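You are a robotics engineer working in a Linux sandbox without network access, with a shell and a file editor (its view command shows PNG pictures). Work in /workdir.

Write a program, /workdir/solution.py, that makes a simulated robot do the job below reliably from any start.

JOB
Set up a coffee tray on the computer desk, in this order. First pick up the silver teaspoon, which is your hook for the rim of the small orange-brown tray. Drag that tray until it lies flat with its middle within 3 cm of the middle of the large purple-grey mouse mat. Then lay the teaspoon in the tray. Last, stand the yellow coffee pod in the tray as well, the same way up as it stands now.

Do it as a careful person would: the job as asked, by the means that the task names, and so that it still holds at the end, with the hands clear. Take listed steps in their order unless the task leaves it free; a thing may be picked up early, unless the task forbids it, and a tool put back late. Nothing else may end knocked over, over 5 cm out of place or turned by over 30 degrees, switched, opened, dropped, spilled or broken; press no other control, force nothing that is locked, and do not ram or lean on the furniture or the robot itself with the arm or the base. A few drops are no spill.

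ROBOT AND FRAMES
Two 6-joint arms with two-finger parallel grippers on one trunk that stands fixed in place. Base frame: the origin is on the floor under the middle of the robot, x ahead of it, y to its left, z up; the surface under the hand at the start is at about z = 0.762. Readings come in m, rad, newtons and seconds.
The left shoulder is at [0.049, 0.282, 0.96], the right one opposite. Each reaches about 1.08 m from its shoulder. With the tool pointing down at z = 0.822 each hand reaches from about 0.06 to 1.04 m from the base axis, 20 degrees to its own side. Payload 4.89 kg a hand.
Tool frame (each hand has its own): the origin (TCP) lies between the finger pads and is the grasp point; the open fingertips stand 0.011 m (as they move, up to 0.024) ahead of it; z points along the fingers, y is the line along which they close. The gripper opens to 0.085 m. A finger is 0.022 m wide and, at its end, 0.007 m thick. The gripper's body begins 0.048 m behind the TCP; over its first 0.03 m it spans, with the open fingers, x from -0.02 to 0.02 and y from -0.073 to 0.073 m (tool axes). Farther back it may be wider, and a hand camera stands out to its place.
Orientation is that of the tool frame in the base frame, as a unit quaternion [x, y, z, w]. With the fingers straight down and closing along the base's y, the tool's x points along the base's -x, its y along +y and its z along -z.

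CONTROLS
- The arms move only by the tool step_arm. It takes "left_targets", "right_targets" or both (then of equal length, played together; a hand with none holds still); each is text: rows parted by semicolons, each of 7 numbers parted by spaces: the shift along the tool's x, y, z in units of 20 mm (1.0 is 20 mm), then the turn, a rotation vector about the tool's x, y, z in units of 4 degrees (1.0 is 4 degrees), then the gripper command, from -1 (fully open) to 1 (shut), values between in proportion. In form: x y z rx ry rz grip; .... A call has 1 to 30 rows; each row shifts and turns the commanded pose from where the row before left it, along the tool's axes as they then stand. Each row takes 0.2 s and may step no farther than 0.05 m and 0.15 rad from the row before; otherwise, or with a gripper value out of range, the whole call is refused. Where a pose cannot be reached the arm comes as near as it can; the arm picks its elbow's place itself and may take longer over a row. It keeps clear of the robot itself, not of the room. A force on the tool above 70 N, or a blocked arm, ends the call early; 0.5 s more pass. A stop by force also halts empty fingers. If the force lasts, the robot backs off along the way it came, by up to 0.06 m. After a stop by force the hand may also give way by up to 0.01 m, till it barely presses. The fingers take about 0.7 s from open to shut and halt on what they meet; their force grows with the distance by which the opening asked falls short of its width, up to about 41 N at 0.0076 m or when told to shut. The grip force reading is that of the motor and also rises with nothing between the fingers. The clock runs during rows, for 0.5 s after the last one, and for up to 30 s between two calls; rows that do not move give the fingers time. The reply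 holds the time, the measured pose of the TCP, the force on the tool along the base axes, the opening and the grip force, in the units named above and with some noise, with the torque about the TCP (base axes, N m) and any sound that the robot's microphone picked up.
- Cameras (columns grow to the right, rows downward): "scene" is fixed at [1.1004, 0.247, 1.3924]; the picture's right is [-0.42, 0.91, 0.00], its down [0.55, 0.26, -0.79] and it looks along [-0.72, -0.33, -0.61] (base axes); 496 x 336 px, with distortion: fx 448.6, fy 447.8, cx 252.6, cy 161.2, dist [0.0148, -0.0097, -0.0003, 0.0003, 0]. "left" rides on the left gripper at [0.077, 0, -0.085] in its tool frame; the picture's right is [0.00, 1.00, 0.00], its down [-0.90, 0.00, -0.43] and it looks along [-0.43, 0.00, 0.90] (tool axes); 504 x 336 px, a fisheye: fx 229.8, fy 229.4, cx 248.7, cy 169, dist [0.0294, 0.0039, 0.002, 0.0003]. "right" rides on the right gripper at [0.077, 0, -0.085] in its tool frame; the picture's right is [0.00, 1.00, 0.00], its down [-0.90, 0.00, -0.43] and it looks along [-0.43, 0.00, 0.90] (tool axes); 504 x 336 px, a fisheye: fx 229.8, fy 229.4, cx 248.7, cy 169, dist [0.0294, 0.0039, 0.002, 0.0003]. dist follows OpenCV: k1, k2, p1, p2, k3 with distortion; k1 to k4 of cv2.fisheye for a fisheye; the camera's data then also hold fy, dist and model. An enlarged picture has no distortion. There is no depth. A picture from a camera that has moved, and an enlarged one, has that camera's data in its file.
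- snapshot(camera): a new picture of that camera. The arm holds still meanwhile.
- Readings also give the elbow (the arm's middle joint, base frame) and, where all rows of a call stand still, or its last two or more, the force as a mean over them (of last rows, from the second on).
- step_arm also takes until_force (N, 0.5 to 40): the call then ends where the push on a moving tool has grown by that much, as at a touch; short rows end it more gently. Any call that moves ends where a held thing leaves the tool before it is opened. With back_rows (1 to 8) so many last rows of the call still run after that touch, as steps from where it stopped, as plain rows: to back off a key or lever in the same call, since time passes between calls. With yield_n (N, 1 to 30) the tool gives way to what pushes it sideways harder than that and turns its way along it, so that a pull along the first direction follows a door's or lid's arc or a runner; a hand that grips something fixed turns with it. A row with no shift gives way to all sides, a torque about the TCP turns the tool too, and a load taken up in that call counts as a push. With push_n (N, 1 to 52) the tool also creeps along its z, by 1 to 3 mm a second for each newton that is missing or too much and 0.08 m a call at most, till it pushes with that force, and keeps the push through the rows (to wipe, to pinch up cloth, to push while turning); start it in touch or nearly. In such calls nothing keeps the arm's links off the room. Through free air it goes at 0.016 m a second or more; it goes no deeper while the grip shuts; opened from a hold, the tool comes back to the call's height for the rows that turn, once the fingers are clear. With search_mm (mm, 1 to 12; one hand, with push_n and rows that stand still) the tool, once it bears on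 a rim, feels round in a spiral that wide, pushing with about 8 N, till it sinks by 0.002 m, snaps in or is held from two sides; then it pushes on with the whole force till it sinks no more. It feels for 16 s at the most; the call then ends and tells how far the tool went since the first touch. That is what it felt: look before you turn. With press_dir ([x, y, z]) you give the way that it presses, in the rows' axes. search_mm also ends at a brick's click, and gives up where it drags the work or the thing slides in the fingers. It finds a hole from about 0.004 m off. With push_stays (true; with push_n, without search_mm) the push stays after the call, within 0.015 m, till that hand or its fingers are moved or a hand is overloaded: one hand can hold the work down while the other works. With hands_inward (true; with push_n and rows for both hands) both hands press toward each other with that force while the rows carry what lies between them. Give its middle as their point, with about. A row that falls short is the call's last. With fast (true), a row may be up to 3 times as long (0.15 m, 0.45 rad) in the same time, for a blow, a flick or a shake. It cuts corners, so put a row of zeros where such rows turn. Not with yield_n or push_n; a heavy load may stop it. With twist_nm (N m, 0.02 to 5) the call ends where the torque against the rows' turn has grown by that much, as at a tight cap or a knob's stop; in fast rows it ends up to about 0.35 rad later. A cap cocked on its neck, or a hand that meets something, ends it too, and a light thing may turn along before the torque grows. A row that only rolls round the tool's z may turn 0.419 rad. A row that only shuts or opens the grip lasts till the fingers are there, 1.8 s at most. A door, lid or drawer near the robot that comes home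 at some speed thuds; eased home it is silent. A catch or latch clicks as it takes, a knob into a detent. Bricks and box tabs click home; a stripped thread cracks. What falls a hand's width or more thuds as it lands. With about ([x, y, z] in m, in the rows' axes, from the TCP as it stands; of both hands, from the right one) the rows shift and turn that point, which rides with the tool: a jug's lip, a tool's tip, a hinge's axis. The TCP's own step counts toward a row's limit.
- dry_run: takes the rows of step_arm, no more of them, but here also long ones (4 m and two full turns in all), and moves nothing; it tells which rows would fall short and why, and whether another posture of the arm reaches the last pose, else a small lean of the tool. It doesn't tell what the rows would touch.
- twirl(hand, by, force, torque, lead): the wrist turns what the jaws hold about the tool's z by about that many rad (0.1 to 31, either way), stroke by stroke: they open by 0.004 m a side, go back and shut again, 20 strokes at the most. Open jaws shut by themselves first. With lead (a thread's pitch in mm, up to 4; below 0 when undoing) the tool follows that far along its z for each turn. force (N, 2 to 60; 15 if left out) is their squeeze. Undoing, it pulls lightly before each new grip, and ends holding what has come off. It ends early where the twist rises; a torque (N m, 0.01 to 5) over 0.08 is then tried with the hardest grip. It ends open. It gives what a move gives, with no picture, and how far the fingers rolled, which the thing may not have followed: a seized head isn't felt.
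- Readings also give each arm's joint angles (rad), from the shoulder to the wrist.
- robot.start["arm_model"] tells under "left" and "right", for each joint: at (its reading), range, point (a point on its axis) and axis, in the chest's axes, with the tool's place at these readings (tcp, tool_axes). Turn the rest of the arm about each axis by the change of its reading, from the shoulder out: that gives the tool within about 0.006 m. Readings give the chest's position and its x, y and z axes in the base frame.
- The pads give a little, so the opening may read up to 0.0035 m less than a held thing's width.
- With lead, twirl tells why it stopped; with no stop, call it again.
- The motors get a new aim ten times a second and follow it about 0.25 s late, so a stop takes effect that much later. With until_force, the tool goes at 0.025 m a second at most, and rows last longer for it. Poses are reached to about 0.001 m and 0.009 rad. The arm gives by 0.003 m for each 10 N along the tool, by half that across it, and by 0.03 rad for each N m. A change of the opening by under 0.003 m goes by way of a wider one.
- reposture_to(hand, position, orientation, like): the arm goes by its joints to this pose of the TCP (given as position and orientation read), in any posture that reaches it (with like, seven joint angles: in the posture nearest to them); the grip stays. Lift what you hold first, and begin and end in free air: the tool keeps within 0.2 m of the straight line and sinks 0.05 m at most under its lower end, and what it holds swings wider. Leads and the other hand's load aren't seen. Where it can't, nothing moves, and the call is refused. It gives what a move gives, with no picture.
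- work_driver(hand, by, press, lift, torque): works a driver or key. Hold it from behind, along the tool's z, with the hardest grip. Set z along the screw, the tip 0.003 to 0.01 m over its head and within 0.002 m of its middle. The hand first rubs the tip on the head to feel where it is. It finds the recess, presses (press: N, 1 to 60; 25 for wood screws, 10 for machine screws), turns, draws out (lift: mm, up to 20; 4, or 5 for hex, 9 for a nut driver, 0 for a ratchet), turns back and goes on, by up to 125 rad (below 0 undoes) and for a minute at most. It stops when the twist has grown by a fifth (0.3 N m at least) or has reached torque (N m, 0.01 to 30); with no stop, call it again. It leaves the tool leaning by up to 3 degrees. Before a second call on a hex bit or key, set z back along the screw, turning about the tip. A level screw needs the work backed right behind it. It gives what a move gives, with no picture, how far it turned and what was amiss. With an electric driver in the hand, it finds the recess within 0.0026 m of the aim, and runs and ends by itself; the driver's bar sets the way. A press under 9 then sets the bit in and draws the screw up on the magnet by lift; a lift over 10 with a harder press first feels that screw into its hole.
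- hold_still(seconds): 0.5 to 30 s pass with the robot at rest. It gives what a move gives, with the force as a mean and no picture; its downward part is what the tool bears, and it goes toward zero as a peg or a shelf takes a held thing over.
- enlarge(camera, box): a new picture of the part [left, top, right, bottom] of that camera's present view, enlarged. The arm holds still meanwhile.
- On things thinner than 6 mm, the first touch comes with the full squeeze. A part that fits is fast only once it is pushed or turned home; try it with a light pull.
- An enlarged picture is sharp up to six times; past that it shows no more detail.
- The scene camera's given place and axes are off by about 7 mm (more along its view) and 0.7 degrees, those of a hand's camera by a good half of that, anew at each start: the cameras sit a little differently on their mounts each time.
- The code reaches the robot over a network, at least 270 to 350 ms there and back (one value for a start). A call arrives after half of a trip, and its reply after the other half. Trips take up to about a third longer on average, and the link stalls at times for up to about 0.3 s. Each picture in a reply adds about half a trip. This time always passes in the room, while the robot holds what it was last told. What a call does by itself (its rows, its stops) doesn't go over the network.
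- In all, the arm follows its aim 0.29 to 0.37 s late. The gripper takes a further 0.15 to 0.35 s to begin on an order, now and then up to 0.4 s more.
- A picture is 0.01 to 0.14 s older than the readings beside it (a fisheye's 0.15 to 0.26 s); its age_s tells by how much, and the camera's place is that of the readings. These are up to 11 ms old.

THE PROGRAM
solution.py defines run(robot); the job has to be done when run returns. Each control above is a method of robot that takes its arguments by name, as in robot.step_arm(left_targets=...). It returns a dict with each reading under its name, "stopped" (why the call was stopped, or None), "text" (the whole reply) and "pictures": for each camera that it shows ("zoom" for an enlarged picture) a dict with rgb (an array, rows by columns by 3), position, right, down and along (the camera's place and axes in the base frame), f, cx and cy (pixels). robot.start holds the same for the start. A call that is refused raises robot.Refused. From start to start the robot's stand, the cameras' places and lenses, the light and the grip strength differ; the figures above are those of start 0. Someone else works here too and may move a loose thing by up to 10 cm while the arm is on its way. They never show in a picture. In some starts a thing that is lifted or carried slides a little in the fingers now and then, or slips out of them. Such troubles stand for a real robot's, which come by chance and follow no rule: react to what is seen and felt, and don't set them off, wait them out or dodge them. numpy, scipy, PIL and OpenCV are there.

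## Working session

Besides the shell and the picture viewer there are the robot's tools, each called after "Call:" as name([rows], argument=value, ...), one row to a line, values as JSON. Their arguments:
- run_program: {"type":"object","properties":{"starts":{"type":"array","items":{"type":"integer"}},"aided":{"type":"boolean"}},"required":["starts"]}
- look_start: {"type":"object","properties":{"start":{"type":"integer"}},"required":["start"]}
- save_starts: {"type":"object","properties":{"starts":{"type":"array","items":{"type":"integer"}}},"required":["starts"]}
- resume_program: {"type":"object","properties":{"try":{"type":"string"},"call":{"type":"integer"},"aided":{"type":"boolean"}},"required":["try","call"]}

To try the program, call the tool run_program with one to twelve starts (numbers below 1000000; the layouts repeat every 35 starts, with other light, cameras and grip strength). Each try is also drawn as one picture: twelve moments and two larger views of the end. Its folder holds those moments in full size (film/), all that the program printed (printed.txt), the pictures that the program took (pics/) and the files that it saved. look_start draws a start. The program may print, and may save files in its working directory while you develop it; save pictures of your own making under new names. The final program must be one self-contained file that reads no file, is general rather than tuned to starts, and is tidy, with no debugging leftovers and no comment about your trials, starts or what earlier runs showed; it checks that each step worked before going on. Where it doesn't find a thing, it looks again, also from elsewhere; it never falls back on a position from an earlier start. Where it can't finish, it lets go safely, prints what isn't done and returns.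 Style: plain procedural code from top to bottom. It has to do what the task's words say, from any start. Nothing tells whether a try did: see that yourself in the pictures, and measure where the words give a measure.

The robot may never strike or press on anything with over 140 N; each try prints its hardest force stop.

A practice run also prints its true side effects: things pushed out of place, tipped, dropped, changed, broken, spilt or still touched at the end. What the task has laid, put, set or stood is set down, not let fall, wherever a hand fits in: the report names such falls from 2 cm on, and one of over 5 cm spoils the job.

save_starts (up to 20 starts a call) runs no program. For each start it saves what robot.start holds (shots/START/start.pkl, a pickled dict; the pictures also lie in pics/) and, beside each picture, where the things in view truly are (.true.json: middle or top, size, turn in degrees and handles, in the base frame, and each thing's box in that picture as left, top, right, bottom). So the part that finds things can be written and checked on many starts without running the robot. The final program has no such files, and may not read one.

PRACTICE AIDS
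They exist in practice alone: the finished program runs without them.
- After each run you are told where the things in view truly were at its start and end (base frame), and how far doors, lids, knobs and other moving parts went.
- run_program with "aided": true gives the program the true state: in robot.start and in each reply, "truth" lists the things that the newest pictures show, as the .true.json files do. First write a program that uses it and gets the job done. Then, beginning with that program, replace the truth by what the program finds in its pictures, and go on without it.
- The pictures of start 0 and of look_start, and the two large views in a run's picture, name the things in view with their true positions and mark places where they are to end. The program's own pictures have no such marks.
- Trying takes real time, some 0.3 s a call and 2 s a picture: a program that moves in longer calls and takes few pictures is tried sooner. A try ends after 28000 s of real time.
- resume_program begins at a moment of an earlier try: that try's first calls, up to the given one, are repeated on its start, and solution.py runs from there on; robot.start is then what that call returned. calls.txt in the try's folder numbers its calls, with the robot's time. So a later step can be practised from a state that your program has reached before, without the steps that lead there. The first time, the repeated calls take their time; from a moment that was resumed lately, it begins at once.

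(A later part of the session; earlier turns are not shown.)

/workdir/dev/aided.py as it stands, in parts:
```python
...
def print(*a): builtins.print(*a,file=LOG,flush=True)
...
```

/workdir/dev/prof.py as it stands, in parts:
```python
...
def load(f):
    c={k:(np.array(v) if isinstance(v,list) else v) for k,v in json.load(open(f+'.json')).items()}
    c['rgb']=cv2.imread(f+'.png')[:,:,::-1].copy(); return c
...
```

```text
truly, at the start (base frame, m): teaspoon middle [0.431, -0.134, 0.772], turned -45.0 degrees; pod tray middle [0.633, -0.18, 0.772], turned -135.0 degrees; mouse mat middle [0.593, -0.064, 0.763], turned -134.0 degrees; coffee pod middle [0.633, 0.124, 0.784], turned -135.0 degrees; desk lamp cord middle [0.437, -0.396, 0.842]; decimal point key middle [0.748, 0.181, 0.787], slid to -0.0 (shut 0.0, open 0.004); number pad enter key middle [0.75, 0.154, 0.787], slid to -0.0 (shut 0.0, open 0.004); number pad zero key middle [0.766, 0.203, 0.787], slid to -0.0 (shut 0.0, open 0.004); number pad three key middle [0.762, 0.169, 0.787], slid to -0.0 (shut 0.0, open 0.004); number pad two key middle [0.774, 0.183, 0.787], slid to -0.0 (shut 0.0, open 0.004); number pad one key middle [0.787, 0.197, 0.787], slid to -0.0 (shut 0.0, open 0.004); right arrow key middle [0.788, 0.228, 0.787], slid to -0.0 (shut 0.0, open 0.004); number pad six key middle [0.776, 0.156, 0.787], slid to -0.0 (shut 0.0, open 0.004); number pad five key middle [0.789, 0.171, 0.787], slid to -0.0 (shut 0.0, open 0.004); down arrow key middle [0.801, 0.242, 0.787], slid to -0.0 (shut 0.0, open 0.004); plus key middle [0.778, 0.129, 0.787], slid to -0.0 (shut 0.0, open 0.004)
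truly, at the end (base frame, m): teaspoon middle [0.584, -0.046, 0.776], turned -134.0 degrees; pod tray middle [0.592, -0.06, 0.772], turned -135.0 degrees; mouse mat middle [0.593, -0.064, 0.763], turned -134.0 degrees; coffee pod middle [0.618, -0.073, 0.788], turned -135.0 degrees; desk lamp cord middle [0.437, -0.396, 0.842]; corner studio speaker middle [0.467, -0.812, 1.197], turned -177.0 degrees; ballpoint pen middle [0.772, -0.21, 0.838], turned -135.0 degrees; ballpoint pen middle [0.793, -0.189, 0.838], turned -135.0 degrees; ballpoint pen middle [0.779, -0.239, 0.838], turned -135.0 degrees; ballpoint pen middle [0.801, -0.218, 0.838], turned -135.0 degrees; ballpoint pen middle [0.822, -0.196, 0.838], turned -135.0 degrees; desk lamp middle [0.561, -0.39, 0.995], turned -135.0 degrees; trinket pot lid middle [0.732, -0.293, 0.84], turned -135.0 degrees; ballpoint pen middle [0.808, -0.246, 0.838], turned -135.0 degrees; ballpoint pen middle [0.829, -0.225, 0.838], turned -135.0 degrees; computer glass door middle [0.731, -0.393, 1.044], turned to 0.0 degrees (shut 0.0, open 100.0)
truly, parts that move: decimal point key slides from 0 (shut) to 4 (open) mm: -0 at the start, -0 to -0 on the way, -0 at the end; number pad enter key slides from 0 (shut) to 4 (open) mm: -0 at the start, -0 to -0 on the way, -0 at the end; number pad zero key slides from 0 (shut) to 4 (open) mm: -0 at the start, -0 to -0 on the way, -0 at the end; number pad three key slides from 0 (shut) to 4 (open) mm: -0 at the start, -0 to -0 on the way, -0 at the end; number pad two key slides from 0 (shut) to 4 (open) mm: -0 at the start, -0 to -0 on the way, -0 at the end; number pad one key slides from 0 (shut) to 4 (open) mm: -0 at the start, -0 to -0 on the way, -0 at the end; right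 arrow key slides from 0 (shut) to 4 (open) mm: -0 at the start, -0 to -0 on the way, -0 at the end; number pad six key slides from 0 (shut) to 4 (open) mm: -0 at the start, -0 to -0 on the way, -0 at the end
The coffee tray is set up.

start 322: the program ran to its end; ended at 138 s after 62 calls; force stops 0; side effects: none; picture: runs/018_start322/film.png
truly, at the start (base frame, m): teaspoon middle [0.35, 0.21, 0.772], turned 0.0 degrees; pod tray middle [0.525, 0.32, 0.772], turned -90.0 degrees; mouse mat middle [0.415, 0.374, 0.763], turned -89.0 degrees; coffee pod middle [0.31, 0.535, 0.784], turned -90.0 degrees; desk lamp cord middle [0.539, 0.029, 0.842]; desk lamp middle [0.623, 0.121, 0.995], turned -90.0 degrees; desk lamp button middle [0.64, 0.09, 0.779], slid to -0.0 (shut 0.0, open 0.003); number pad enter key middle [0.371, 0.639, 0.787], slid to -0.0 (shut 0.0, open 0.004); plus key middle [0.409, 0.642, 0.787], slid to -0.0 (shut 0.0, open 0.004); subtract key middle [0.428, 0.643, 0.787], slid to -0.0 (shut 0.0, open 0.004); number pad six key middle [0.389, 0.659, 0.787], slid to -0.0 (shut 0.0, open 0.004); number pad three key middle [0.37, 0.658, 0.787], slid to -0.0 (shut 0.0, open 0.004); number pad nine key middle [0.408, 0.661, 0.787], slid to -0.0 (shut 0.0, open 0.004); decimal point key middle [0.351, 0.657, 0.787], slid to -0.0 (shut 0.0, open 0.004); multiply key middle [0.427, 0.662, 0.787], slid to -0.0 (shut 0.0, open 0.004); computer glass door middle [0.745, 0.238, 1.044], turned to 0.0 degrees (shut 0.0, open 100.0)
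truly, at the end (base frame, m): teaspoon middle [0.381, 0.368, 0.776], turned 90.0 degrees; pod tray middle [0.408, 0.369, 0.772], turned -90.0 degrees; mouse mat middle [0.415, 0.374, 0.763], turned -89.0 degrees; coffee pod middle [0.428, 0.368, 0.788], turned -88.0 degrees; ballpoint pen middle [0.644, 0.397, 0.838], turned -90.0 degrees; ballpoint pen middle [0.644, 0.427, 0.838], turned -90.0 degrees; ballpoint pen middle [0.67, 0.381, 0.838], turned -90.0 degrees; ballpoint pen middle [0.67, 0.412, 0.838], turned -90.0 degrees; ballpoint pen middle [0.67, 0.442, 0.838], turned -90.0 degrees; number pad enter key middle [0.371, 0.639, 0.787], slid to -0.0 (shut 0.0, open 0.004); plus key middle [0.409, 0.642, 0.787], slid to -0.0 (shut 0.0, open 0.004); trinket pot lid middle [0.675, 0.31, 0.84], turned -90.0 degrees; subtract key middle [0.428, 0.643, 0.787], slid to -0.0 (shut 0.0, open 0.004); ballpoint pen middle [0.696, 0.397, 0.838], turned -90.0 degrees; ballpoint pen middle [0.696, 0.427, 0.838], turned -90.0 degrees; pen cup middle [0.67, 0.412, 0.812], turned -90.0 degrees
truly, parts that move: desk lamp button slides from 0 (shut) to 3 (open) mm: -0 at the start, -0 to -0 on the way, -0 at the end; number pad enter key slides from 0 (shut) to 4 (open) mm: -0 at the start, -0 to -0 on the way, -0 at the end; plus key slides from 0 (shut) to 4 (open) mm: -0 at the start, -0 to -0 on the way, -0 at the end; subtract key slides from 0 (shut) to 4 (open) mm: -0 at the start, -0 to -0 on the way, -0 at the end; number pad six key slides from 0 (shut) to 4 (open) mm: -0 at the start, -0 to -0 on the way, -0 at the end; number pad three key slides from 0 (shut) to 4 (open) mm: -0 at the start, -0 to -0 on the way, -0 at the end; number pad nine key slides from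 0 (shut) to 4 (open) mm: -0 at the start, -0 to -0 on the way, -0 at the end; decimal point key slides from 0 (shut) to 4 (open) mm: -0 at the start, -0 to -0 on the way, -0 at the end
The coffee tray is set up.

start 466: the program ran to its end; ended at 141 s after 57 calls; force stops 0; side effects: none; picture: runs/018_start466/film.png
truly, at the start (base frame, m): teaspoon middle [0.431, -0.064, 0.772], turned -45.0 degrees; pod tray middle [0.633, -0.109, 0.772], turned -135.0 degrees; mouse mat middle [0.593, 0.007, 0.763], turned -134.0 degrees; coffee pod middle [0.633, 0.195, 0.784], turned -135.0 degrees; desk lamp cord middle [0.437, -0.325, 0.842]; decimal point key middle [0.748, 0.252, 0.787], slid to -0.0 (shut 0.0, open 0.004); number pad zero key middle [0.766, 0.273, 0.787], slid to -0.0 (shut 0.0, open 0.004); number pad enter key middle [0.75, 0.225, 0.787], slid to -0.0 (shut 0.0, open 0.004); number pad three key middle [0.762, 0.239, 0.787], slid to -0.0 (shut 0.0, open 0.004); right arrow key middle [0.788, 0.298, 0.787], slid to -0.0 (shut 0.0, open 0.004); number pad two key middle [0.774, 0.254, 0.787], slid to -0.0 (shut 0.0, open 0.004); number pad one key middle [0.787, 0.268, 0.787], slid to -0.0 (shut 0.0, open 0.004); down arrow key middle [0.801, 0.313, 0.787], slid to -0.0 (shut 0.0, open 0.004); computer glass door middle [0.731, -0.323, 1.044], turned to 0.0 degrees (shut 0.0, open 100.0); number pad six key middle [0.776, 0.227, 0.787], slid to -0.0 (shut 0.0, open 0.004); number pad five key middle [0.789, 0.241, 0.787], slid to -0.0 (shut 0.0, open 0.004)
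truly, at the end (base frame, m): teaspoon middle [0.587, 0.02, 0.776], turned -136.0 degrees; pod tray middle [0.594, 0.01, 0.772], turned -140.0 degrees; mouse mat middle [0.593, 0.007, 0.763], turned -134.0 degrees; coffee pod middle [0.655, 0.027, 0.788], turned -136.0 degrees; corner studio speaker middle [0.467, -0.741, 1.197], turned -177.0 degrees; computer power button middle [0.641, -0.474, 1.215], slid to -0.0 (shut 0.0, open 0.003); ballpoint pen middle [0.772, -0.139, 0.838], turned -135.0 degrees; ballpoint pen middle [0.793, -0.118, 0.838], turned -135.0 degrees; desk lamp cord middle [0.437, -0.325, 0.842]; ballpoint pen middle [0.779, -0.168, 0.838], turned -135.0 degrees; ballpoint pen middle [0.8, -0.147, 0.838], turned -135.0 degrees; ballpoint pen middle [0.822, -0.125, 0.838], turned -135.0 degrees; trinket pot lid middle [0.732, -0.223, 0.84], turned -135.0 degrees; desk lamp middle [0.561, -0.319, 0.995], turned -135.0 degrees; computer glass door middle [0.731, -0.323, 1.044], turned to 0.0 degrees (shut 0.0, open 100.0); ballpoint pen middle [0.808, -0.176, 0.838], turned -135.0 degrees
truly, parts that move: decimal point key slides from 0 (shut) to 4 (open) mm: -0 at the start, -0 to -0 on the way, -0 at the end; number pad zero key slides from 0 (shut) to 4 (open) mm: -0 at the start, -0 to -0 on the way, -0 at the end; number pad enter key slides from 0 (shut) to 4 (open) mm: -0 at the start, -0 to -0 on the way, -0 at the end; number pad three key slides from 0 (shut) to 4 (open) mm: -0 at the start, -0 to -0 on the way, -0 at the end; right arrow key slides from 0 (shut) to 4 (open) mm: -0 at the start, -0 to -0 on the way, -0 at the end; number pad two key slides from 0 (shut) to 4 (open) mm: -0 at the start, -0 to -0 on the way, -0 at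 the end; number pad one key slides from 0 (shut) to 4 (open) mm: -0 at the start, -0 to -0 on the way, -0 at the end; down arrow key slides from 0 (shut) to 4 (open) mm: -0 at the start, -0 to -0 on the way, -0 at the end
The coffee tray is set up.

start 251: the program ran to its end; ended at 129 s after 51 calls; force stops 0; side effects: none; picture: runs/018_start251/film.png
truly, at the start (base frame, m): teaspoon middle [0.431, -0.134, 0.772], turned -45.0 degrees; pod tray middle [0.633, -0.18, 0.772], turned -135.0 degrees; mouse mat middle [0.593, -0.064, 0.763], turned -134.0 degrees; coffee pod middle [0.633, 0.124, 0.784], turned -135.0 degrees; desk lamp cord middle [0.437, -0.396, 0.842]; desk lamp middle [0.561, -0.39, 0.995], turned -135.0 degrees; desk lamp button middle [0.552, -0.424, 0.779], slid to -0.0 (shut 0.0, open 0.003); decimal point key middle [0.748, 0.181, 0.787], slid to -0.0 (shut 0.0, open 0.004); number pad enter key middle [0.75, 0.154, 0.787], slid to -0.0 (shut 0.0, open 0.004); number pad three key middle [0.762, 0.169, 0.787], slid to -0.0 (shut 0.0, open 0.004); number pad zero key middle [0.766, 0.203, 0.787], slid to -0.0 (shut 0.0, open 0.004); number pad two key middle [0.774, 0.183, 0.787], slid to -0.0 (shut 0.0, open 0.004); number pad six key middle [0.776, 0.156, 0.787], slid to -0.0 (shut 0.0, open 0.004); plus key middle [0.778, 0.129, 0.787], slid to -0.0 (shut 0.0, open 0.004); number pad one key middle [0.787, 0.197, 0.787], slid to -0.0 (shut 0.0, open 0.004); number pad five key middle [0.789, 0.171, 0.787], slid to -0.0 (shut 0.0, open 0.004)
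truly, at the end (base frame, m): teaspoon middle [0.574, -0.051, 0.776], turned 31.0 degrees; pod tray middle [0.586, -0.059, 0.772], turned -123.0 degrees; mouse mat middle [0.593, -0.064, 0.763], turned -134.0 degrees; coffee pod middle [0.573, -0.109, 0.788], turned -135.0 degrees; desk lamp cord middle [0.437, -0.396, 0.842]; corner studio speaker middle [0.467, -0.812, 1.197], turned -177.0 degrees; ballpoint pen middle [0.772, -0.21, 0.838], turned -135.0 degrees; ballpoint pen middle [0.793, -0.189, 0.838], turned -135.0 degrees; ballpoint pen middle [0.779, -0.239, 0.838], turned -135.0 degrees; desk lamp middle [0.561, -0.39, 0.995], turned -135.0 degrees; ballpoint pen middle [0.8, -0.218, 0.838], turned -135.0 degrees; ballpoint pen middle [0.822, -0.196, 0.838], turned -135.0 degrees; trinket pot lid middle [0.732, -0.293, 0.84], turned -135.0 degrees; number pad enter key middle [0.75, 0.154, 0.787], slid to -0.0 (shut 0.0, open 0.004); ballpoint pen middle [0.808, -0.246, 0.838], turned -135.0 degrees; plus key middle [0.778, 0.129, 0.787], slid to -0.0 (shut 0.0, open 0.004)
truly, parts that move: desk lamp button slides from 0 (shut) to 3 (open) mm: -0 at the start, -0 to -0 on the way, -0 at the end; decimal point key slides from 0 (shut) to 4 (open) mm: -0 at the start, -0 to -0 on the way, -0 at the end; number pad enter key slides from 0 (shut) to 4 (open) mm: -0 at the start, -0 to -0 on the way, -0 at the end; number pad three key slides from 0 (shut) to 4 (open) mm: -0 at the start, -0 to -0 on the way, -0 at the end; number pad zero key slides from 0 (shut) to 4 (open) mm: -0 at the start, -0 to -0 on the way, -0 at the end; number pad two key slides from 0 (shut) to 4 (open) mm: -0 at the start, -0 to -0 on the way, -0 at the end; number pad six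 key slides from 0 (shut) to 4 (open) mm: -0 at the start, -0 to -0 on the way, -0 at the end; plus key slides from 0 (shut) to 4 (open) mm: -0 at the start, -0 to -0 on the way, -0 at the end
The coffee tray is set up.

start 364: the program ran to its end; ended at 138 s after 59 calls; force stops 0; side effects: none; picture: runs/018_start364/film.png
truly, at the start (base frame, m): teaspoon middle [0.35, 0.21, 0.772], turned 0.0 degrees; pod tray middle [0.525, 0.32, 0.772], turned -90.0 degrees; mouse mat middle [0.415, 0.374, 0.763], turned -89.0 degrees; coffee pod middle [0.31, 0.535, 0.784], turned -90.0 degrees; desk lamp cord middle [0.539, 0.029, 0.842]; highest c synthesizer key middle [0.591, 0.63, 0.794], turned to -0.0 degrees (shut 0.0, open 4.0); treble b synthesizer key middle [0.586, 0.648, 0.794], turned to -0.0 degrees (shut 0.0, open 4.0); treble a sharp synthesizer key middle [0.606, 0.662, 0.802], turned to -0.0 degrees (shut 0.0, open 4.0); subtract key middle [0.428, 0.643, 0.787], slid to -0.0 (shut 0.0, open 0.004); treble a synthesizer key middle [0.579, 0.669, 0.794], turned to -0.0 degrees (shut 0.0, open 4.0); treble g sharp synthesizer key middle [0.604, 0.682, 0.802], turned to -0.0 degrees (shut 0.0, open 4.0); plus key middle [0.409, 0.642, 0.787], slid to -0.0 (shut 0.0, open 0.004); multiply key middle [0.427, 0.662, 0.787], slid to -0.0 (shut 0.0, open 0.004); ballpoint pen middle [0.644, 0.427, 0.838], turned -90.0 degrees; treble g synthesizer key middle [0.577, 0.689, 0.794], turned to -0.0 degrees (shut 0.0, open 4.0); number pad nine key middle [0.408, 0.661, 0.787], slid to -0.0 (shut 0.0, open 0.004)
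truly, at the end (base frame, m): teaspoon middle [0.396, 0.367, 0.776], turned 65.0 degrees; pod tray middle [0.412, 0.367, 0.772], turned -93.0 degrees; mouse mat middle [0.415, 0.374, 0.763], turned -89.0 degrees; coffee pod middle [0.424, 0.311, 0.788], turned -88.0 degrees; ballpoint pen middle [0.644, 0.397, 0.838], turned -90.0 degrees; ballpoint pen middle [0.644, 0.427, 0.838], turned -90.0 degrees; ballpoint pen middle [0.67, 0.381, 0.838], turned -90.0 degrees; ballpoint pen middle [0.67, 0.412, 0.838], turned -90.0 degrees; ballpoint pen middle [0.67, 0.442, 0.838], turned -90.0 degrees; trinket pot lid middle [0.675, 0.31, 0.84], turned -90.0 degrees; number pad enter key middle [0.371, 0.639, 0.787], slid to -0.0 (shut 0.0, open 0.004); plus key middle [0.409, 0.642, 0.787], slid to -0.0 (shut 0.0, open 0.004); ballpoint pen middle [0.696, 0.397, 0.838], turned -90.0 degrees; subtract key middle [0.428, 0.643, 0.787], slid to -0.0 (shut 0.0, open 0.004); ballpoint pen middle [0.696, 0.427, 0.838], turned -90.0 degrees; computer glass door middle [0.745, 0.238, 1.044], turned to 0.0 degrees (shut 0.0, open 100.0)
truly, parts that move: highest c synthesizer key turns from 0 (shut) to 4 (open) degrees: -0 at the start, -0 to -0 on the way, -0 at the end; treble b synthesizer key turns from 0 (shut) to 4 (open) degrees: -0 at the start, -0 to -0 on the way, -0 at the end; treble a sharp synthesizer key turns from 0 (shut) to 4 (open) degrees: -0 at the start, -0 to -0 on the way, -0 at the end; subtract key slides from 0 (shut) to 4 (open) mm: -0 at the start, -0 to -0 on the way, -0 at the end; treble a synthesizer key turns from 0 (shut) to 4 (open) degrees: -0 at the start, -0 to -0 on the way, -0 at the end; treble g sharp synthesizer key turns from 0 (shut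) to 4 (open) degrees: -0 at the start, -0 to -0 on the way, -0 at the end; plus key slides from 0 (shut) to 4 (open) mm: -0 at the start, -0 to -0 on the way, -0 at the end; multiply key slides from 0 (shut) to 4 (open) mm: -0 at the start, -0 to -0 on the way, -0 at the end
The coffee tray is set up.

start 507: the program ran to its end; ended at 136 s after 51 calls; force stops 0; side effects: none; picture: runs/018_start507/film.png
truly, at the start (base frame, m): teaspoon middle [0.431, -0.064, 0.772], turned -45.0 degrees; pod tray middle [0.633, -0.11, 0.772], turned -135.0 degrees; mouse mat middle [0.593, 0.007, 0.763], turned -134.0 degrees; coffee pod middle [0.633, 0.194, 0.784], turned -135.0 degrees; desk lamp cord middle [0.437, -0.325, 0.842]; number pad enter key middle [0.75, 0.225, 0.787], slid to -0.0 (shut 0.0, open 0.004); decimal point key middle [0.748, 0.252, 0.787], slid to -0.0 (shut 0.0, open 0.004); number pad three key middle [0.762, 0.239, 0.787], slid to -0.0 (shut 0.0, open 0.004); plus key middle [0.778, 0.2, 0.787], slid to -0.0 (shut 0.0, open 0.004); number pad six key middle [0.776, 0.227, 0.787], slid to -0.0 (shut 0.0, open 0.004); number pad two key middle [0.774, 0.254, 0.787], slid to -0.0 (shut 0.0, open 0.004); number pad zero key middle [0.766, 0.273, 0.787], slid to -0.0 (shut 0.0, open 0.004); desk lamp middle [0.561, -0.319, 0.995], turned -135.0 degrees; number pad nine key middle [0.791, 0.214, 0.787], slid to -0.0 (shut 0.0, open 0.004); subtract key middle [0.793, 0.188, 0.787], slid to -0.0 (shut 0.0, open 0.004); number pad five key middle [0.789, 0.241, 0.787], slid to -0.0 (shut 0.0, open 0.004)
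truly, at the end (base frame, m): teaspoon middle [0.594, 0.019, 0.776], turned 29.0 degrees; pod tray middle [0.596, 0.018, 0.772], turned -127.0 degrees; mouse mat middle [0.593, 0.007, 0.763], turned -134.0 degrees; coffee pod middle [0.58, -0.037, 0.788], turned -135.0 degrees; corner studio speaker middle [0.467, -0.741, 1.197], turned -177.0 degrees; ballpoint pen middle [0.772, -0.139, 0.838], turned -135.0 degrees; ballpoint pen middle [0.793, -0.118, 0.838], turned -135.0 degrees; desk lamp cord middle [0.437, -0.325, 0.842]; ballpoint pen middle [0.779, -0.169, 0.838], turned -135.0 degrees; ballpoint pen middle [0.8, -0.147, 0.838], turned -135.0 degrees; ballpoint pen middle [0.822, -0.126, 0.838], turned -135.0 degrees; trinket pot lid middle [0.732, -0.223, 0.84], turned -135.0 degrees; ballpoint pen middle [0.808, -0.176, 0.838], turned -135.0 degrees; computer glass door middle [0.731, -0.323, 1.044], turned to 0.0 degrees (shut 0.0, open 100.0); ballpoint pen middle [0.829, -0.155, 0.838], turned -135.0 degrees; pen cup middle [0.8, -0.147, 0.812], turned -135.0 degrees
truly, parts that move: number pad enter key slides from 0 (shut) to 4 (open) mm: -0 at the start, -0 to -0 on the way, -0 at the end; decimal point key slides from 0 (shut) to 4 (open) mm: -0 at the start, -0 to -0 on the way, -0 at the end; number pad three key slides from 0 (shut) to 4 (open) mm: -0 at the start, -0 to -0 on the way, -0 at the end; plus key slides from 0 (shut) to 4 (open) mm: -0 at the start, -0 to -0 on the way, -0 at the end; number pad six key slides from 0 (shut) to 4 (open) mm: -0 at the start, -0 to -0 on the way, -0 at the end; number pad two key slides from 0 (shut) to 4 (open) mm: -0 at the start, -0 to -0 on the way, -0 at the end; number pad zero key slides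 from 0 (shut) to 4 (open) mm: -0 at the start, -0 to -0 on the way, -0 at the end; number pad nine key slides from 0 (shut) to 4 (open) mm: -0 at the start, -0 to -0 on the way, -0 at the end
The coffee tray is set up.

start 403: the program ran to its end; ended at 152 s after 66 calls; force stops 0; side effects: none; picture: runs/018_start403/film.png
truly, at the start (base frame, m): teaspoon middle [0.35, 0.21, 0.772], turned 0.0 degrees; pod tray middle [0.525, 0.32, 0.772], turned -90.0 degrees; mouse mat middle [0.415, 0.374, 0.763], turned -89.0 degrees; coffee pod middle [0.31, 0.535, 0.784], turned -90.0 degrees; plus key middle [0.409, 0.642, 0.787], slid to -0.0 (shut 0.0, open 0.004); subtract key middle [0.428, 0.643, 0.787], slid to -0.0 (shut 0.0, open 0.004); number pad enter key middle [0.371, 0.639, 0.787], slid to -0.0 (shut 0.0, open 0.004); number pad nine key middle [0.408, 0.661, 0.787], slid to -0.0 (shut 0.0, open 0.004); number pad six key middle [0.389, 0.659, 0.787], slid to -0.0 (shut 0.0, open 0.004); multiply key middle [0.427, 0.662, 0.787], slid to -0.0 (shut 0.0, open 0.004); number pad three key middle [0.37, 0.658, 0.787], slid to -0.0 (shut 0.0, open 0.004); decimal point key middle [0.351, 0.657, 0.787], slid to -0.0 (shut 0.0, open 0.004); number pad eight key middle [0.406, 0.68, 0.787], slid to -0.0 (shut 0.0, open 0.004); number pad five key middle [0.387, 0.678, 0.787], slid to -0.0 (shut 0.0, open 0.004); divide key middle [0.425, 0.681, 0.787], slid to -0.0 (shut 0.0, open 0.004); number pad two key middle [0.368, 0.677, 0.787], slid to -0.0 (shut 0.0, open 0.004)
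truly, at the end (base frame, m): teaspoon middle [0.4, 0.37, 0.776], turned -99.0 degrees; pod tray middle [0.42, 0.374, 0.772], turned -99.0 degrees; mouse mat middle [0.415, 0.374, 0.763], turned -89.0 degrees; coffee pod middle [0.44, 0.369, 0.788], turned -90.0 degrees; ballpoint pen middle [0.644, 0.397, 0.838], turned -90.0 degrees; ballpoint pen middle [0.644, 0.427, 0.838], turned -90.0 degrees; ballpoint pen middle [0.67, 0.381, 0.838], turned -90.0 degrees; ballpoint pen middle [0.67, 0.412, 0.838], turned -90.0 degrees; ballpoint pen middle [0.67, 0.442, 0.838], turned -90.0 degrees; trinket pot lid middle [0.675, 0.31, 0.84], turned -90.0 degrees; number pad enter key middle [0.371, 0.639, 0.787], slid to -0.0 (shut 0.0, open 0.004); ballpoint pen middle [0.696, 0.397, 0.838], turned -90.0 degrees; plus key middle [0.409, 0.642, 0.787], slid to -0.0 (shut 0.0, open 0.004); ballpoint pen middle [0.696, 0.427, 0.838], turned -90.0 degrees; pen cup middle [0.67, 0.412, 0.812], turned -90.0 degrees; computer glass door middle [0.745, 0.238, 1.044], turned to 0.0 degrees (shut 0.0, open 100.0)
truly, parts that move: plus key slides from 0 (shut) to 4 (open) mm: -0 at the start, -0 to -0 on the way, -0 at the end; subtract key slides from 0 (shut) to 4 (open) mm: -0 at the start, -0 to -0 on the way, -0 at the end; number pad enter key slides from 0 (shut) to 4 (open) mm: -0 at the start, -0 to -0 on the way, -0 at the end; number pad nine key slides from 0 (shut) to 4 (open) mm: -0 at the start, -0 to -0 on the way, -0 at the end; number pad six key slides from 0 (shut) to 4 (open) mm: -0 at the start, -0 to -0 on the way, -0 at the end; multiply key slides from 0 (shut) to 4 (open) mm: -0 at the start, -0 to -0 on the way, -0 at the end; number pad three key slides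 from 0 (shut) to 4 (open) mm: -0 at the start, -0 to -0 on the way, -0 at the end; decimal point key slides from 0 (shut) to 4 (open) mm: -0 at the start, -0 to -0 on the way, -0 at the end
The coffee tray is set up.

start 548: the program ran to its end; ended at 134 s after 51 calls; force stops 0; side effects: none; picture: runs/018_start548/film.png
truly, at the start (base frame, m): teaspoon middle [0.431, -0.064, 0.772], turned -45.0 degrees; pod tray middle [0.633, -0.109, 0.772], turned -135.0 degrees; mouse mat middle [0.593, 0.007, 0.763], turned -134.0 degrees; coffee pod middle [0.633, 0.195, 0.784], turned -135.0 degrees; desk lamp cord middle [0.437, -0.325, 0.842]; computer glass door middle [0.731, -0.323, 1.044], turned to 0.0 degrees (shut 0.0, open 100.0); desk lamp middle [0.561, -0.319, 0.995], turned -135.0 degrees; number pad enter key middle [0.75, 0.225, 0.787], slid to -0.0 (shut 0.0, open 0.004); decimal point key middle [0.748, 0.252, 0.787], slid to -0.0 (shut 0.0, open 0.004); number pad three key middle [0.762, 0.239, 0.787], slid to -0.0 (shut 0.0, open 0.004); desk lamp button middle [0.552, -0.353, 0.779], slid to -0.0 (shut 0.0, open 0.003); number pad zero key middle [0.766, 0.273, 0.787], slid to -0.0 (shut 0.0, open 0.004); number pad six key middle [0.776, 0.227, 0.787], slid to -0.0 (shut 0.0, open 0.004); plus key middle [0.778, 0.2, 0.787], slid to -0.0 (shut 0.0, open 0.004); number pad two key middle [0.774, 0.254, 0.787], slid to -0.0 (shut 0.0, open 0.004); number pad nine key middle [0.791, 0.214, 0.787], slid to -0.0 (shut 0.0, open 0.004)
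truly, at the end (base frame, m): teaspoon middle [0.58, 0.03, 0.776], turned -136.0 degrees; pod tray middle [0.592, 0.011, 0.772], turned -136.0 degrees; mouse mat middle [0.593, 0.007, 0.763], turned -134.0 degrees; coffee pod middle [0.611, -0.002, 0.788], turned -136.0 degrees; corner studio speaker middle [0.467, -0.741, 1.197], turned -177.0 degrees; ballpoint pen middle [0.772, -0.139, 0.838], turned -135.0 degrees; ballpoint pen middle [0.793, -0.118, 0.838], turned -135.0 degrees; desk lamp cord middle [0.437, -0.325, 0.842]; ballpoint pen middle [0.779, -0.168, 0.838], turned -135.0 degrees; ballpoint pen middle [0.8, -0.147, 0.838], turned -135.0 degrees; ballpoint pen middle [0.822, -0.125, 0.838], turned -135.0 degrees; trinket pot lid middle [0.732, -0.223, 0.84], turned -135.0 degrees; desk lamp middle [0.561, -0.319, 0.995], turned -135.0 degrees; number pad enter key middle [0.75, 0.225, 0.787], slid to -0.0 (shut 0.0, open 0.004); ballpoint pen middle [0.808, -0.176, 0.838], turned -135.0 degrees; plus key middle [0.778, 0.2, 0.787], slid to -0.0 (shut 0.0, open 0.004)
truly, parts that move: computer glass door turns from 0 (shut) to 100 (open) degrees: 0 at the start, 0 to 0 on the way, 0 at the end; number pad enter key slides from 0 (shut) to 4 (open) mm: -0 at the start, -0 to -0 on the way, -0 at the end; decimal point key slides from 0 (shut) to 4 (open) mm: -0 at the start, -0 to -0 on the way, -0 at the end; number pad three key slides from 0 (shut) to 4 (open) mm: -0 at the start, -0 to -0 on the way, -0 at the end; desk lamp button slides from 0 (shut) to 3 (open) mm: -0 at the start, -0 to -0 on the way, -0 at the end; number pad zero key slides from 0 (shut) to 4 (open) mm: -0 at the start, -0 to -0 on the way, -0 at the end; number pad six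 key slides from 0 (shut) to 4 (open) mm: -0 at the start, -0 to -0 on the way, -0 at the end; plus key slides from 0 (shut) to 4 (open) mm: -0 at the start, -0 to -0 on the way, -0 at the end
The coffee tray is set up.

start 590: the program ran to its end; ended at 132 s after 51 calls; force stops 0; side effects: none; picture: runs/018_start590/film.png
truly, at the start (base frame, m): teaspoon middle [0.431, -0.064, 0.772], turned -45.0 degrees; pod tray middle [0.633, -0.109, 0.772], turned -135.0 degrees; mouse mat middle [0.593, 0.007, 0.763], turned -134.0 degrees; coffee pod middle [0.633, 0.195, 0.784], turned -135.0 degrees; desk lamp cord middle [0.437, -0.325, 0.842]; desk lamp middle [0.561, -0.319, 0.995], turned -135.0 degrees; desk lamp button middle [0.552, -0.353, 0.779], slid to -0.0 (shut 0.0, open 0.003); number pad enter key middle [0.75, 0.225, 0.787], slid to -0.0 (shut 0.0, open 0.004); decimal point key middle [0.748, 0.252, 0.787], slid to -0.0 (shut 0.0, open 0.004); number pad three key middle [0.762, 0.239, 0.787], slid to -0.0 (shut 0.0, open 0.004); number pad zero key middle [0.766, 0.273, 0.787], slid to -0.0 (shut 0.0, open 0.004); number pad six key middle [0.776, 0.227, 0.787], slid to -0.0 (shut 0.0, open 0.004); number pad two key middle [0.774, 0.254, 0.787], slid to -0.0 (shut 0.0, open 0.004); plus key middle [0.778, 0.2, 0.787], slid to -0.0 (shut 0.0, open 0.004); number pad five key middle [0.789, 0.241, 0.787], slid to -0.0 (shut 0.0, open 0.004); computer glass door middle [0.731, -0.323, 1.044], turned to 0.0 degrees (shut 0.0, open 100.0)
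truly, at the end (base frame, m): teaspoon middle [0.559, 0.022, 0.776], turned -151.0 degrees; pod tray middle [0.584, 0.007, 0.772], turned -130.0 degrees; mouse mat middle [0.593, 0.007, 0.763], turned -134.0 degrees; coffee pod middle [0.558, -0.042, 0.788], turned -135.0 degrees; corner studio speaker middle [0.467, -0.741, 1.197], turned -177.0 degrees; ballpoint pen middle [0.772, -0.139, 0.838], turned -135.0 degrees; ballpoint pen middle [0.793, -0.118, 0.838], turned -135.0 degrees; desk lamp cord middle [0.437, -0.325, 0.842]; ballpoint pen middle [0.779, -0.168, 0.838], turned -135.0 degrees; ballpoint pen middle [0.8, -0.147, 0.838], turned -135.0 degrees; ballpoint pen middle [0.822, -0.125, 0.838], turned -135.0 degrees; trinket pot lid middle [0.732, -0.223, 0.84], turned -135.0 degrees; desk lamp middle [0.561, -0.319, 0.995], turned -135.0 degrees; computer glass door middle [0.731, -0.323, 1.044], turned to 0.0 degrees (shut 0.0, open 100.0); ballpoint pen middle [0.808, -0.176, 0.838], turned -135.0 degrees; ballpoint pen middle [0.829, -0.155, 0.838], turned -135.0 degrees
truly, parts that move: desk lamp button slides from 0 (shut) to 3 (open) mm: -0 at the start, -0 to -0 on the way, -0 at the end; number pad enter key slides from 0 (shut) to 4 (open) mm: -0 at the start, -0 to -0 on the way, -0 at the end; decimal point key slides from 0 (shut) to 4 (open) mm: -0 at the start, -0 to -0 on the way, -0 at the end; number pad three key slides from 0 (shut) to 4 (open) mm: -0 at the start, -0 to -0 on the way, -0 at the end; number pad zero key slides from 0 (shut) to 4 (open) mm: -0 at the start, -0 to -0 on the way, -0 at the end; number pad six key slides from 0 (shut) to 4 (open) mm: -0 at the start, -0 to -0 on the way, -0 at the end; number pad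 two key slides from 0 (shut) to 4 (open) mm: -0 at the start, -0 to -0 on the way, -0 at the end; plus key slides from 0 (shut) to 4 (open) mm: -0 at the start, -0 to -0 on the way, -0 at the end
The coffee tray is set up.
```

```bash
cd /workdir && cmp solution.py runs/018_start590/solution.py && python - <<'E'
import numpy as np,cv2,glob,json
D={210:((.579,-.049,-136),(.592,-.065,-137),(.593,-.064),(.629,-.063)),284:((.389,.38,90),(.412,.381,-90),(.415,.374),(.434,.38)),
422:((.59,.032,-134),(.598,.017,-134),(.593,.007),(.621,.004)),213:((.584,-.046,-134),(.592,-.06,-135),(.593,-.064),(.618,-.073)),
322:((.381,.368,90),(.408,.369,-90),(.415,.374),(.428,.368)),466:((.587,.02,-136),(.594,.01,-140),(.593,.007),(.655,.027)),
251:((.574,-.051,31),(.586,-.059,-123),(.593,-.064),(.573,-.109)),364:((.396,.367,65),(.412,.367,-93),(.415,.374),(.424,.311)),
507:((.594,.019,29),(.596,.018,-127),(.593,.007),(.58,-.037)),403:((.4,.37,-99),(.42,.374,-99),(.415,.374),(.44,.369)),
548:((.58,.03,-136),(.592,.011,-136),(.593,.007),(.611,-.002)),590:((.559,.022,-151),(.584,.007,-130),(.593,.007),(.558,-.042))}
ims=[]
for k,(s,t,m,p) in D.items():
    a=np.radians(t[2]); R=np.array([[np.cos(a),np.sin(a)],[-np.sin(a),np.cos(a)]]); loc=lambda q:R@(np.array(q[:2])-t[:2])
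    u=np.array([np.cos(np.radians(s[2])),np.sin(np.radians(s[2]))]); room=lambda q:(np.array([.096,.061])-abs(loc(q))).min()*1000
    F=sorted(glob.glob('runs/018_start%d/pics/*_left.json'%k))[1:]
    seq=' '.join('S' if z>1.05 else '%d'%((z-.765)*1000) for z in [json.load(open(f))['position'][2] for f in F])
    print(k,'tray off %.0f mm'%(1000*np.hypot(t[0]-m[0],t[1]-m[1])),'spoon ends from wall %.0f'%min(room(s[:2]+.07*u),room(s[:2]-.07*u)),'pod centre from wall %.0f |'%room(p),seq)
    im=cv2.imread(F[-1][:-4]+'png')[60:260,140:360]; im=cv2.resize(im,None,fx=1.2,fy=1.2,interpolation=cv2.INTER_CUBIC); cv2.putText(im,str(k),(3,16),0,.55,(0,255,0),2); ims.append(im)
cv2.imwrite('dev/final.png',np.vstack([np.hstack(ims[i:i+6]) for i in (0,6)]))
E
```

```text
210 tray off 1 mm spoon ends from wall 25 pod centre from wall 37 | S 177 125 118 140 116 142 S 198 122 147 S
284 tray off 8 mm spoon ends from wall 25 pod centre from wall 39 | S 179 123 127 142 114 142 S 200 123 147 S
422 tray off 11 mm spoon ends from wall 21 pod centre from wall 35 | S 181 123 121 142 110 142 S 198 122 148 S
213 tray off 4 mm spoon ends from wall 22 pod centre from wall 33 | S 181 123 120 140 113 142 S 196 124 148 S
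322 tray off 9 mm spoon ends from wall 25 pod centre from wall 41 | S 179 123 120 141 113 143 S 198 123 148 S
466 tray off 3 mm spoon ends from wall 25 pod centre from wall 35 | S 180 124 178 179 123 119 142 112 142 S 199 121 148 S
251 tray off 9 mm spoon ends from wall 16 pod centre from wall 45 | S 178 123 121 142 110 142 S 203 121 147 S
364 tray off 8 mm spoon ends from wall 19 pod centre from wall 41 | S 178 123 126 142 112 143 S 198 122 149 S
507 tray off 11 mm spoon ends from wall 30 pod centre from wall 41 | S 182 124 120 142 112 141 S 198 120 149 S
403 tray off 5 mm spoon ends from wall 19 pod centre from wall 40 | S 180 124 179 123 126 143 111 139 S 199 124 145 S
548 tray off 4 mm spoon ends from wall 21 pod centre from wall 38 | S 177 123 120 141 113 141 S 198 123 146 S
590 tray off 9 mm spoon ends from wall 7 pod centre from wall 42 | S 178 122 120 142 110 142 S 198 124 146 S
```

View /workdir/dev/final.png

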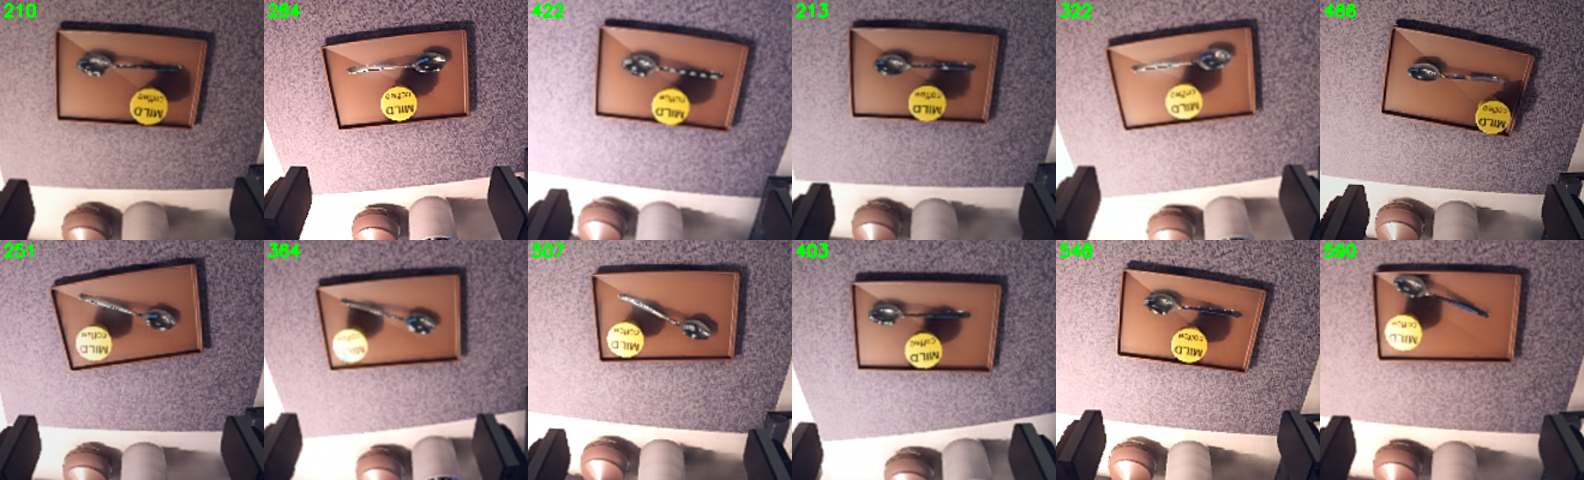

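```bash
cd /workdir && cmp solution.py runs/018_start590/solution.py && echo "solution.py is the file that ran" && python - <<'E'
import cv2,glob,numpy as np
rows=[]
for k in (466,403):
    F=sorted(glob.glob('runs/018_start%d/pics/*_left.png'%k))[1:6]
    ims=[cv2.resize(cv2.imread(f),None,fx=.6,fy=.6,interpolation=cv2.INTER_AREA) for f in F]
    for im,f in zip(ims,F): cv2.putText(im,'%d %s'%(k,f[-12:-9]),(3,14),0,.45,(0,255,0),1)
    rows.append(np.hstack(ims))
cv2.imwrite('dev/s.png',np.vstack(rows))
E
grep -n "#" solution.py | cut -c1-140; cat runs/018_start*/printed.txt | sort | uniq -c
```

```text
solution.py is the file that ran
20:# The things. The spoon's figures run along it, from its middle toward the bowl.
26:# The hand.
27:OPEN = 0.085                # widest opening
28:FINGERTIP = 0.024           # shut fingertips stand this far ahead of the TCP
29:PINCH_DEPTH = 0.016         # a pinched handle lies this far ahead of the TCP
30:WRIST_RANGE = 3.02          # the wrist rolls this far either way
31:WRIST_OFFSET = 0.133        # and stands this far beside the plane of the arm
32:HOVER = MAT_TOP + 0.095     # the fingers pass over every loose thing
33:CARRY = MAT_TOP + 0.058     # what they hold just passes over the rim
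39:# The latest readings, the gripper command, the place of the left arm's first axis, how far its
40:# camera sits ahead of its stated place and, of a held spoon, the length from pinch to tip (lever)
41:# and how far it dips in the fingers (sag).
45:# ---------------------------------------------------------------- geometry
76:# Outlines are signed distances in a thing's own axes, negative inside.
103:# ---------------------------------------------------------------- pictures
175:# ---------------------------------------------------------------- finding things
265:    # Softened outlines allow for the shadow close beside the spoon; the sharp one tells which end is the bowl.
286:# ---------------------------------------------------------------- moving
411:# ---------------------------------------------------------------- looking over the desk
479:# ---------------------------------------------------------------- the spoon
486:    # The jaws' middle line runs through the bowl, so closing swings the handle and does not roll the spoon.
553:            # The force allows for a sagged spoon being turned level again by the tray's floor.
562:# ---------------------------------------------------------------- the tray
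584:    # A tray at the back comes forward first, so that the hand stays away from what stands behind it.
612:    # The spoon may have turned in the fingers: meeting the tray's floor settles where its tip is.
656:            # A pull that ends a little off shows that the tip stands nearer to the fingers, or farther.
661:# ---------------------------------------------------------------- the pod
723:# ---------------------------------------------------------------- the job
734:        # After a round in which nothing could be picked up, the desk is viewed from another side.
     12 The coffee tray is set up.
```

View /workdir/dev/s.png

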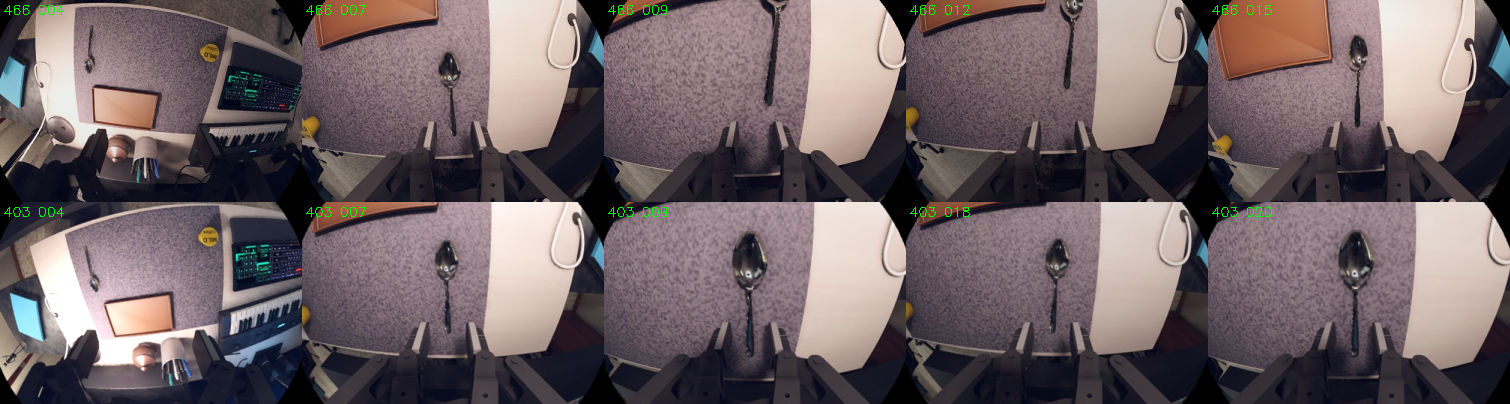

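```bash
cd /workdir && paste <(sed -n 4,22p runs/018_start403/calls.txt) <(sed -n 4,22p runs/018_start284/calls.txt)
```

```text
4 21.6 s step_arm	4 21.0 s step_arm
5 21.9 s snapshot	5 22.1 s step_arm
6 26.5 s step_arm	6 22.4 s snapshot
7 26.8 s snapshot	7 27.0 s step_arm
8 30.9 s step_arm	8 27.3 s snapshot
9 32.1 s step_arm	9 31.0 s step_arm
10 33.9 s step_arm	10 32.1 s step_arm
11 35.6 s step_arm	11 33.8 s step_arm
12 37.2 s step_arm	12 35.3 s step_arm
13 37.5 s snapshot	13 41.0 s step_arm
14 42.0 s step_arm	14 41.3 s dry_run
15 42.4 s snapshot	15 41.6 s dry_run
16 46.3 s step_arm	16 41.9 s dry_run
17 47.5 s step_arm	17 42.1 s dry_run
18 49.3 s step_arm	18 42.4 s dry_run
19 50.9 s step_arm	19 42.7 s dry_run
20 56.6 s step_arm	20 43.0 s dry_run
21 57.0 s dry_run	21 43.3 s dry_run
22 57.4 s dry_run	22 45.6 s step_arm
```

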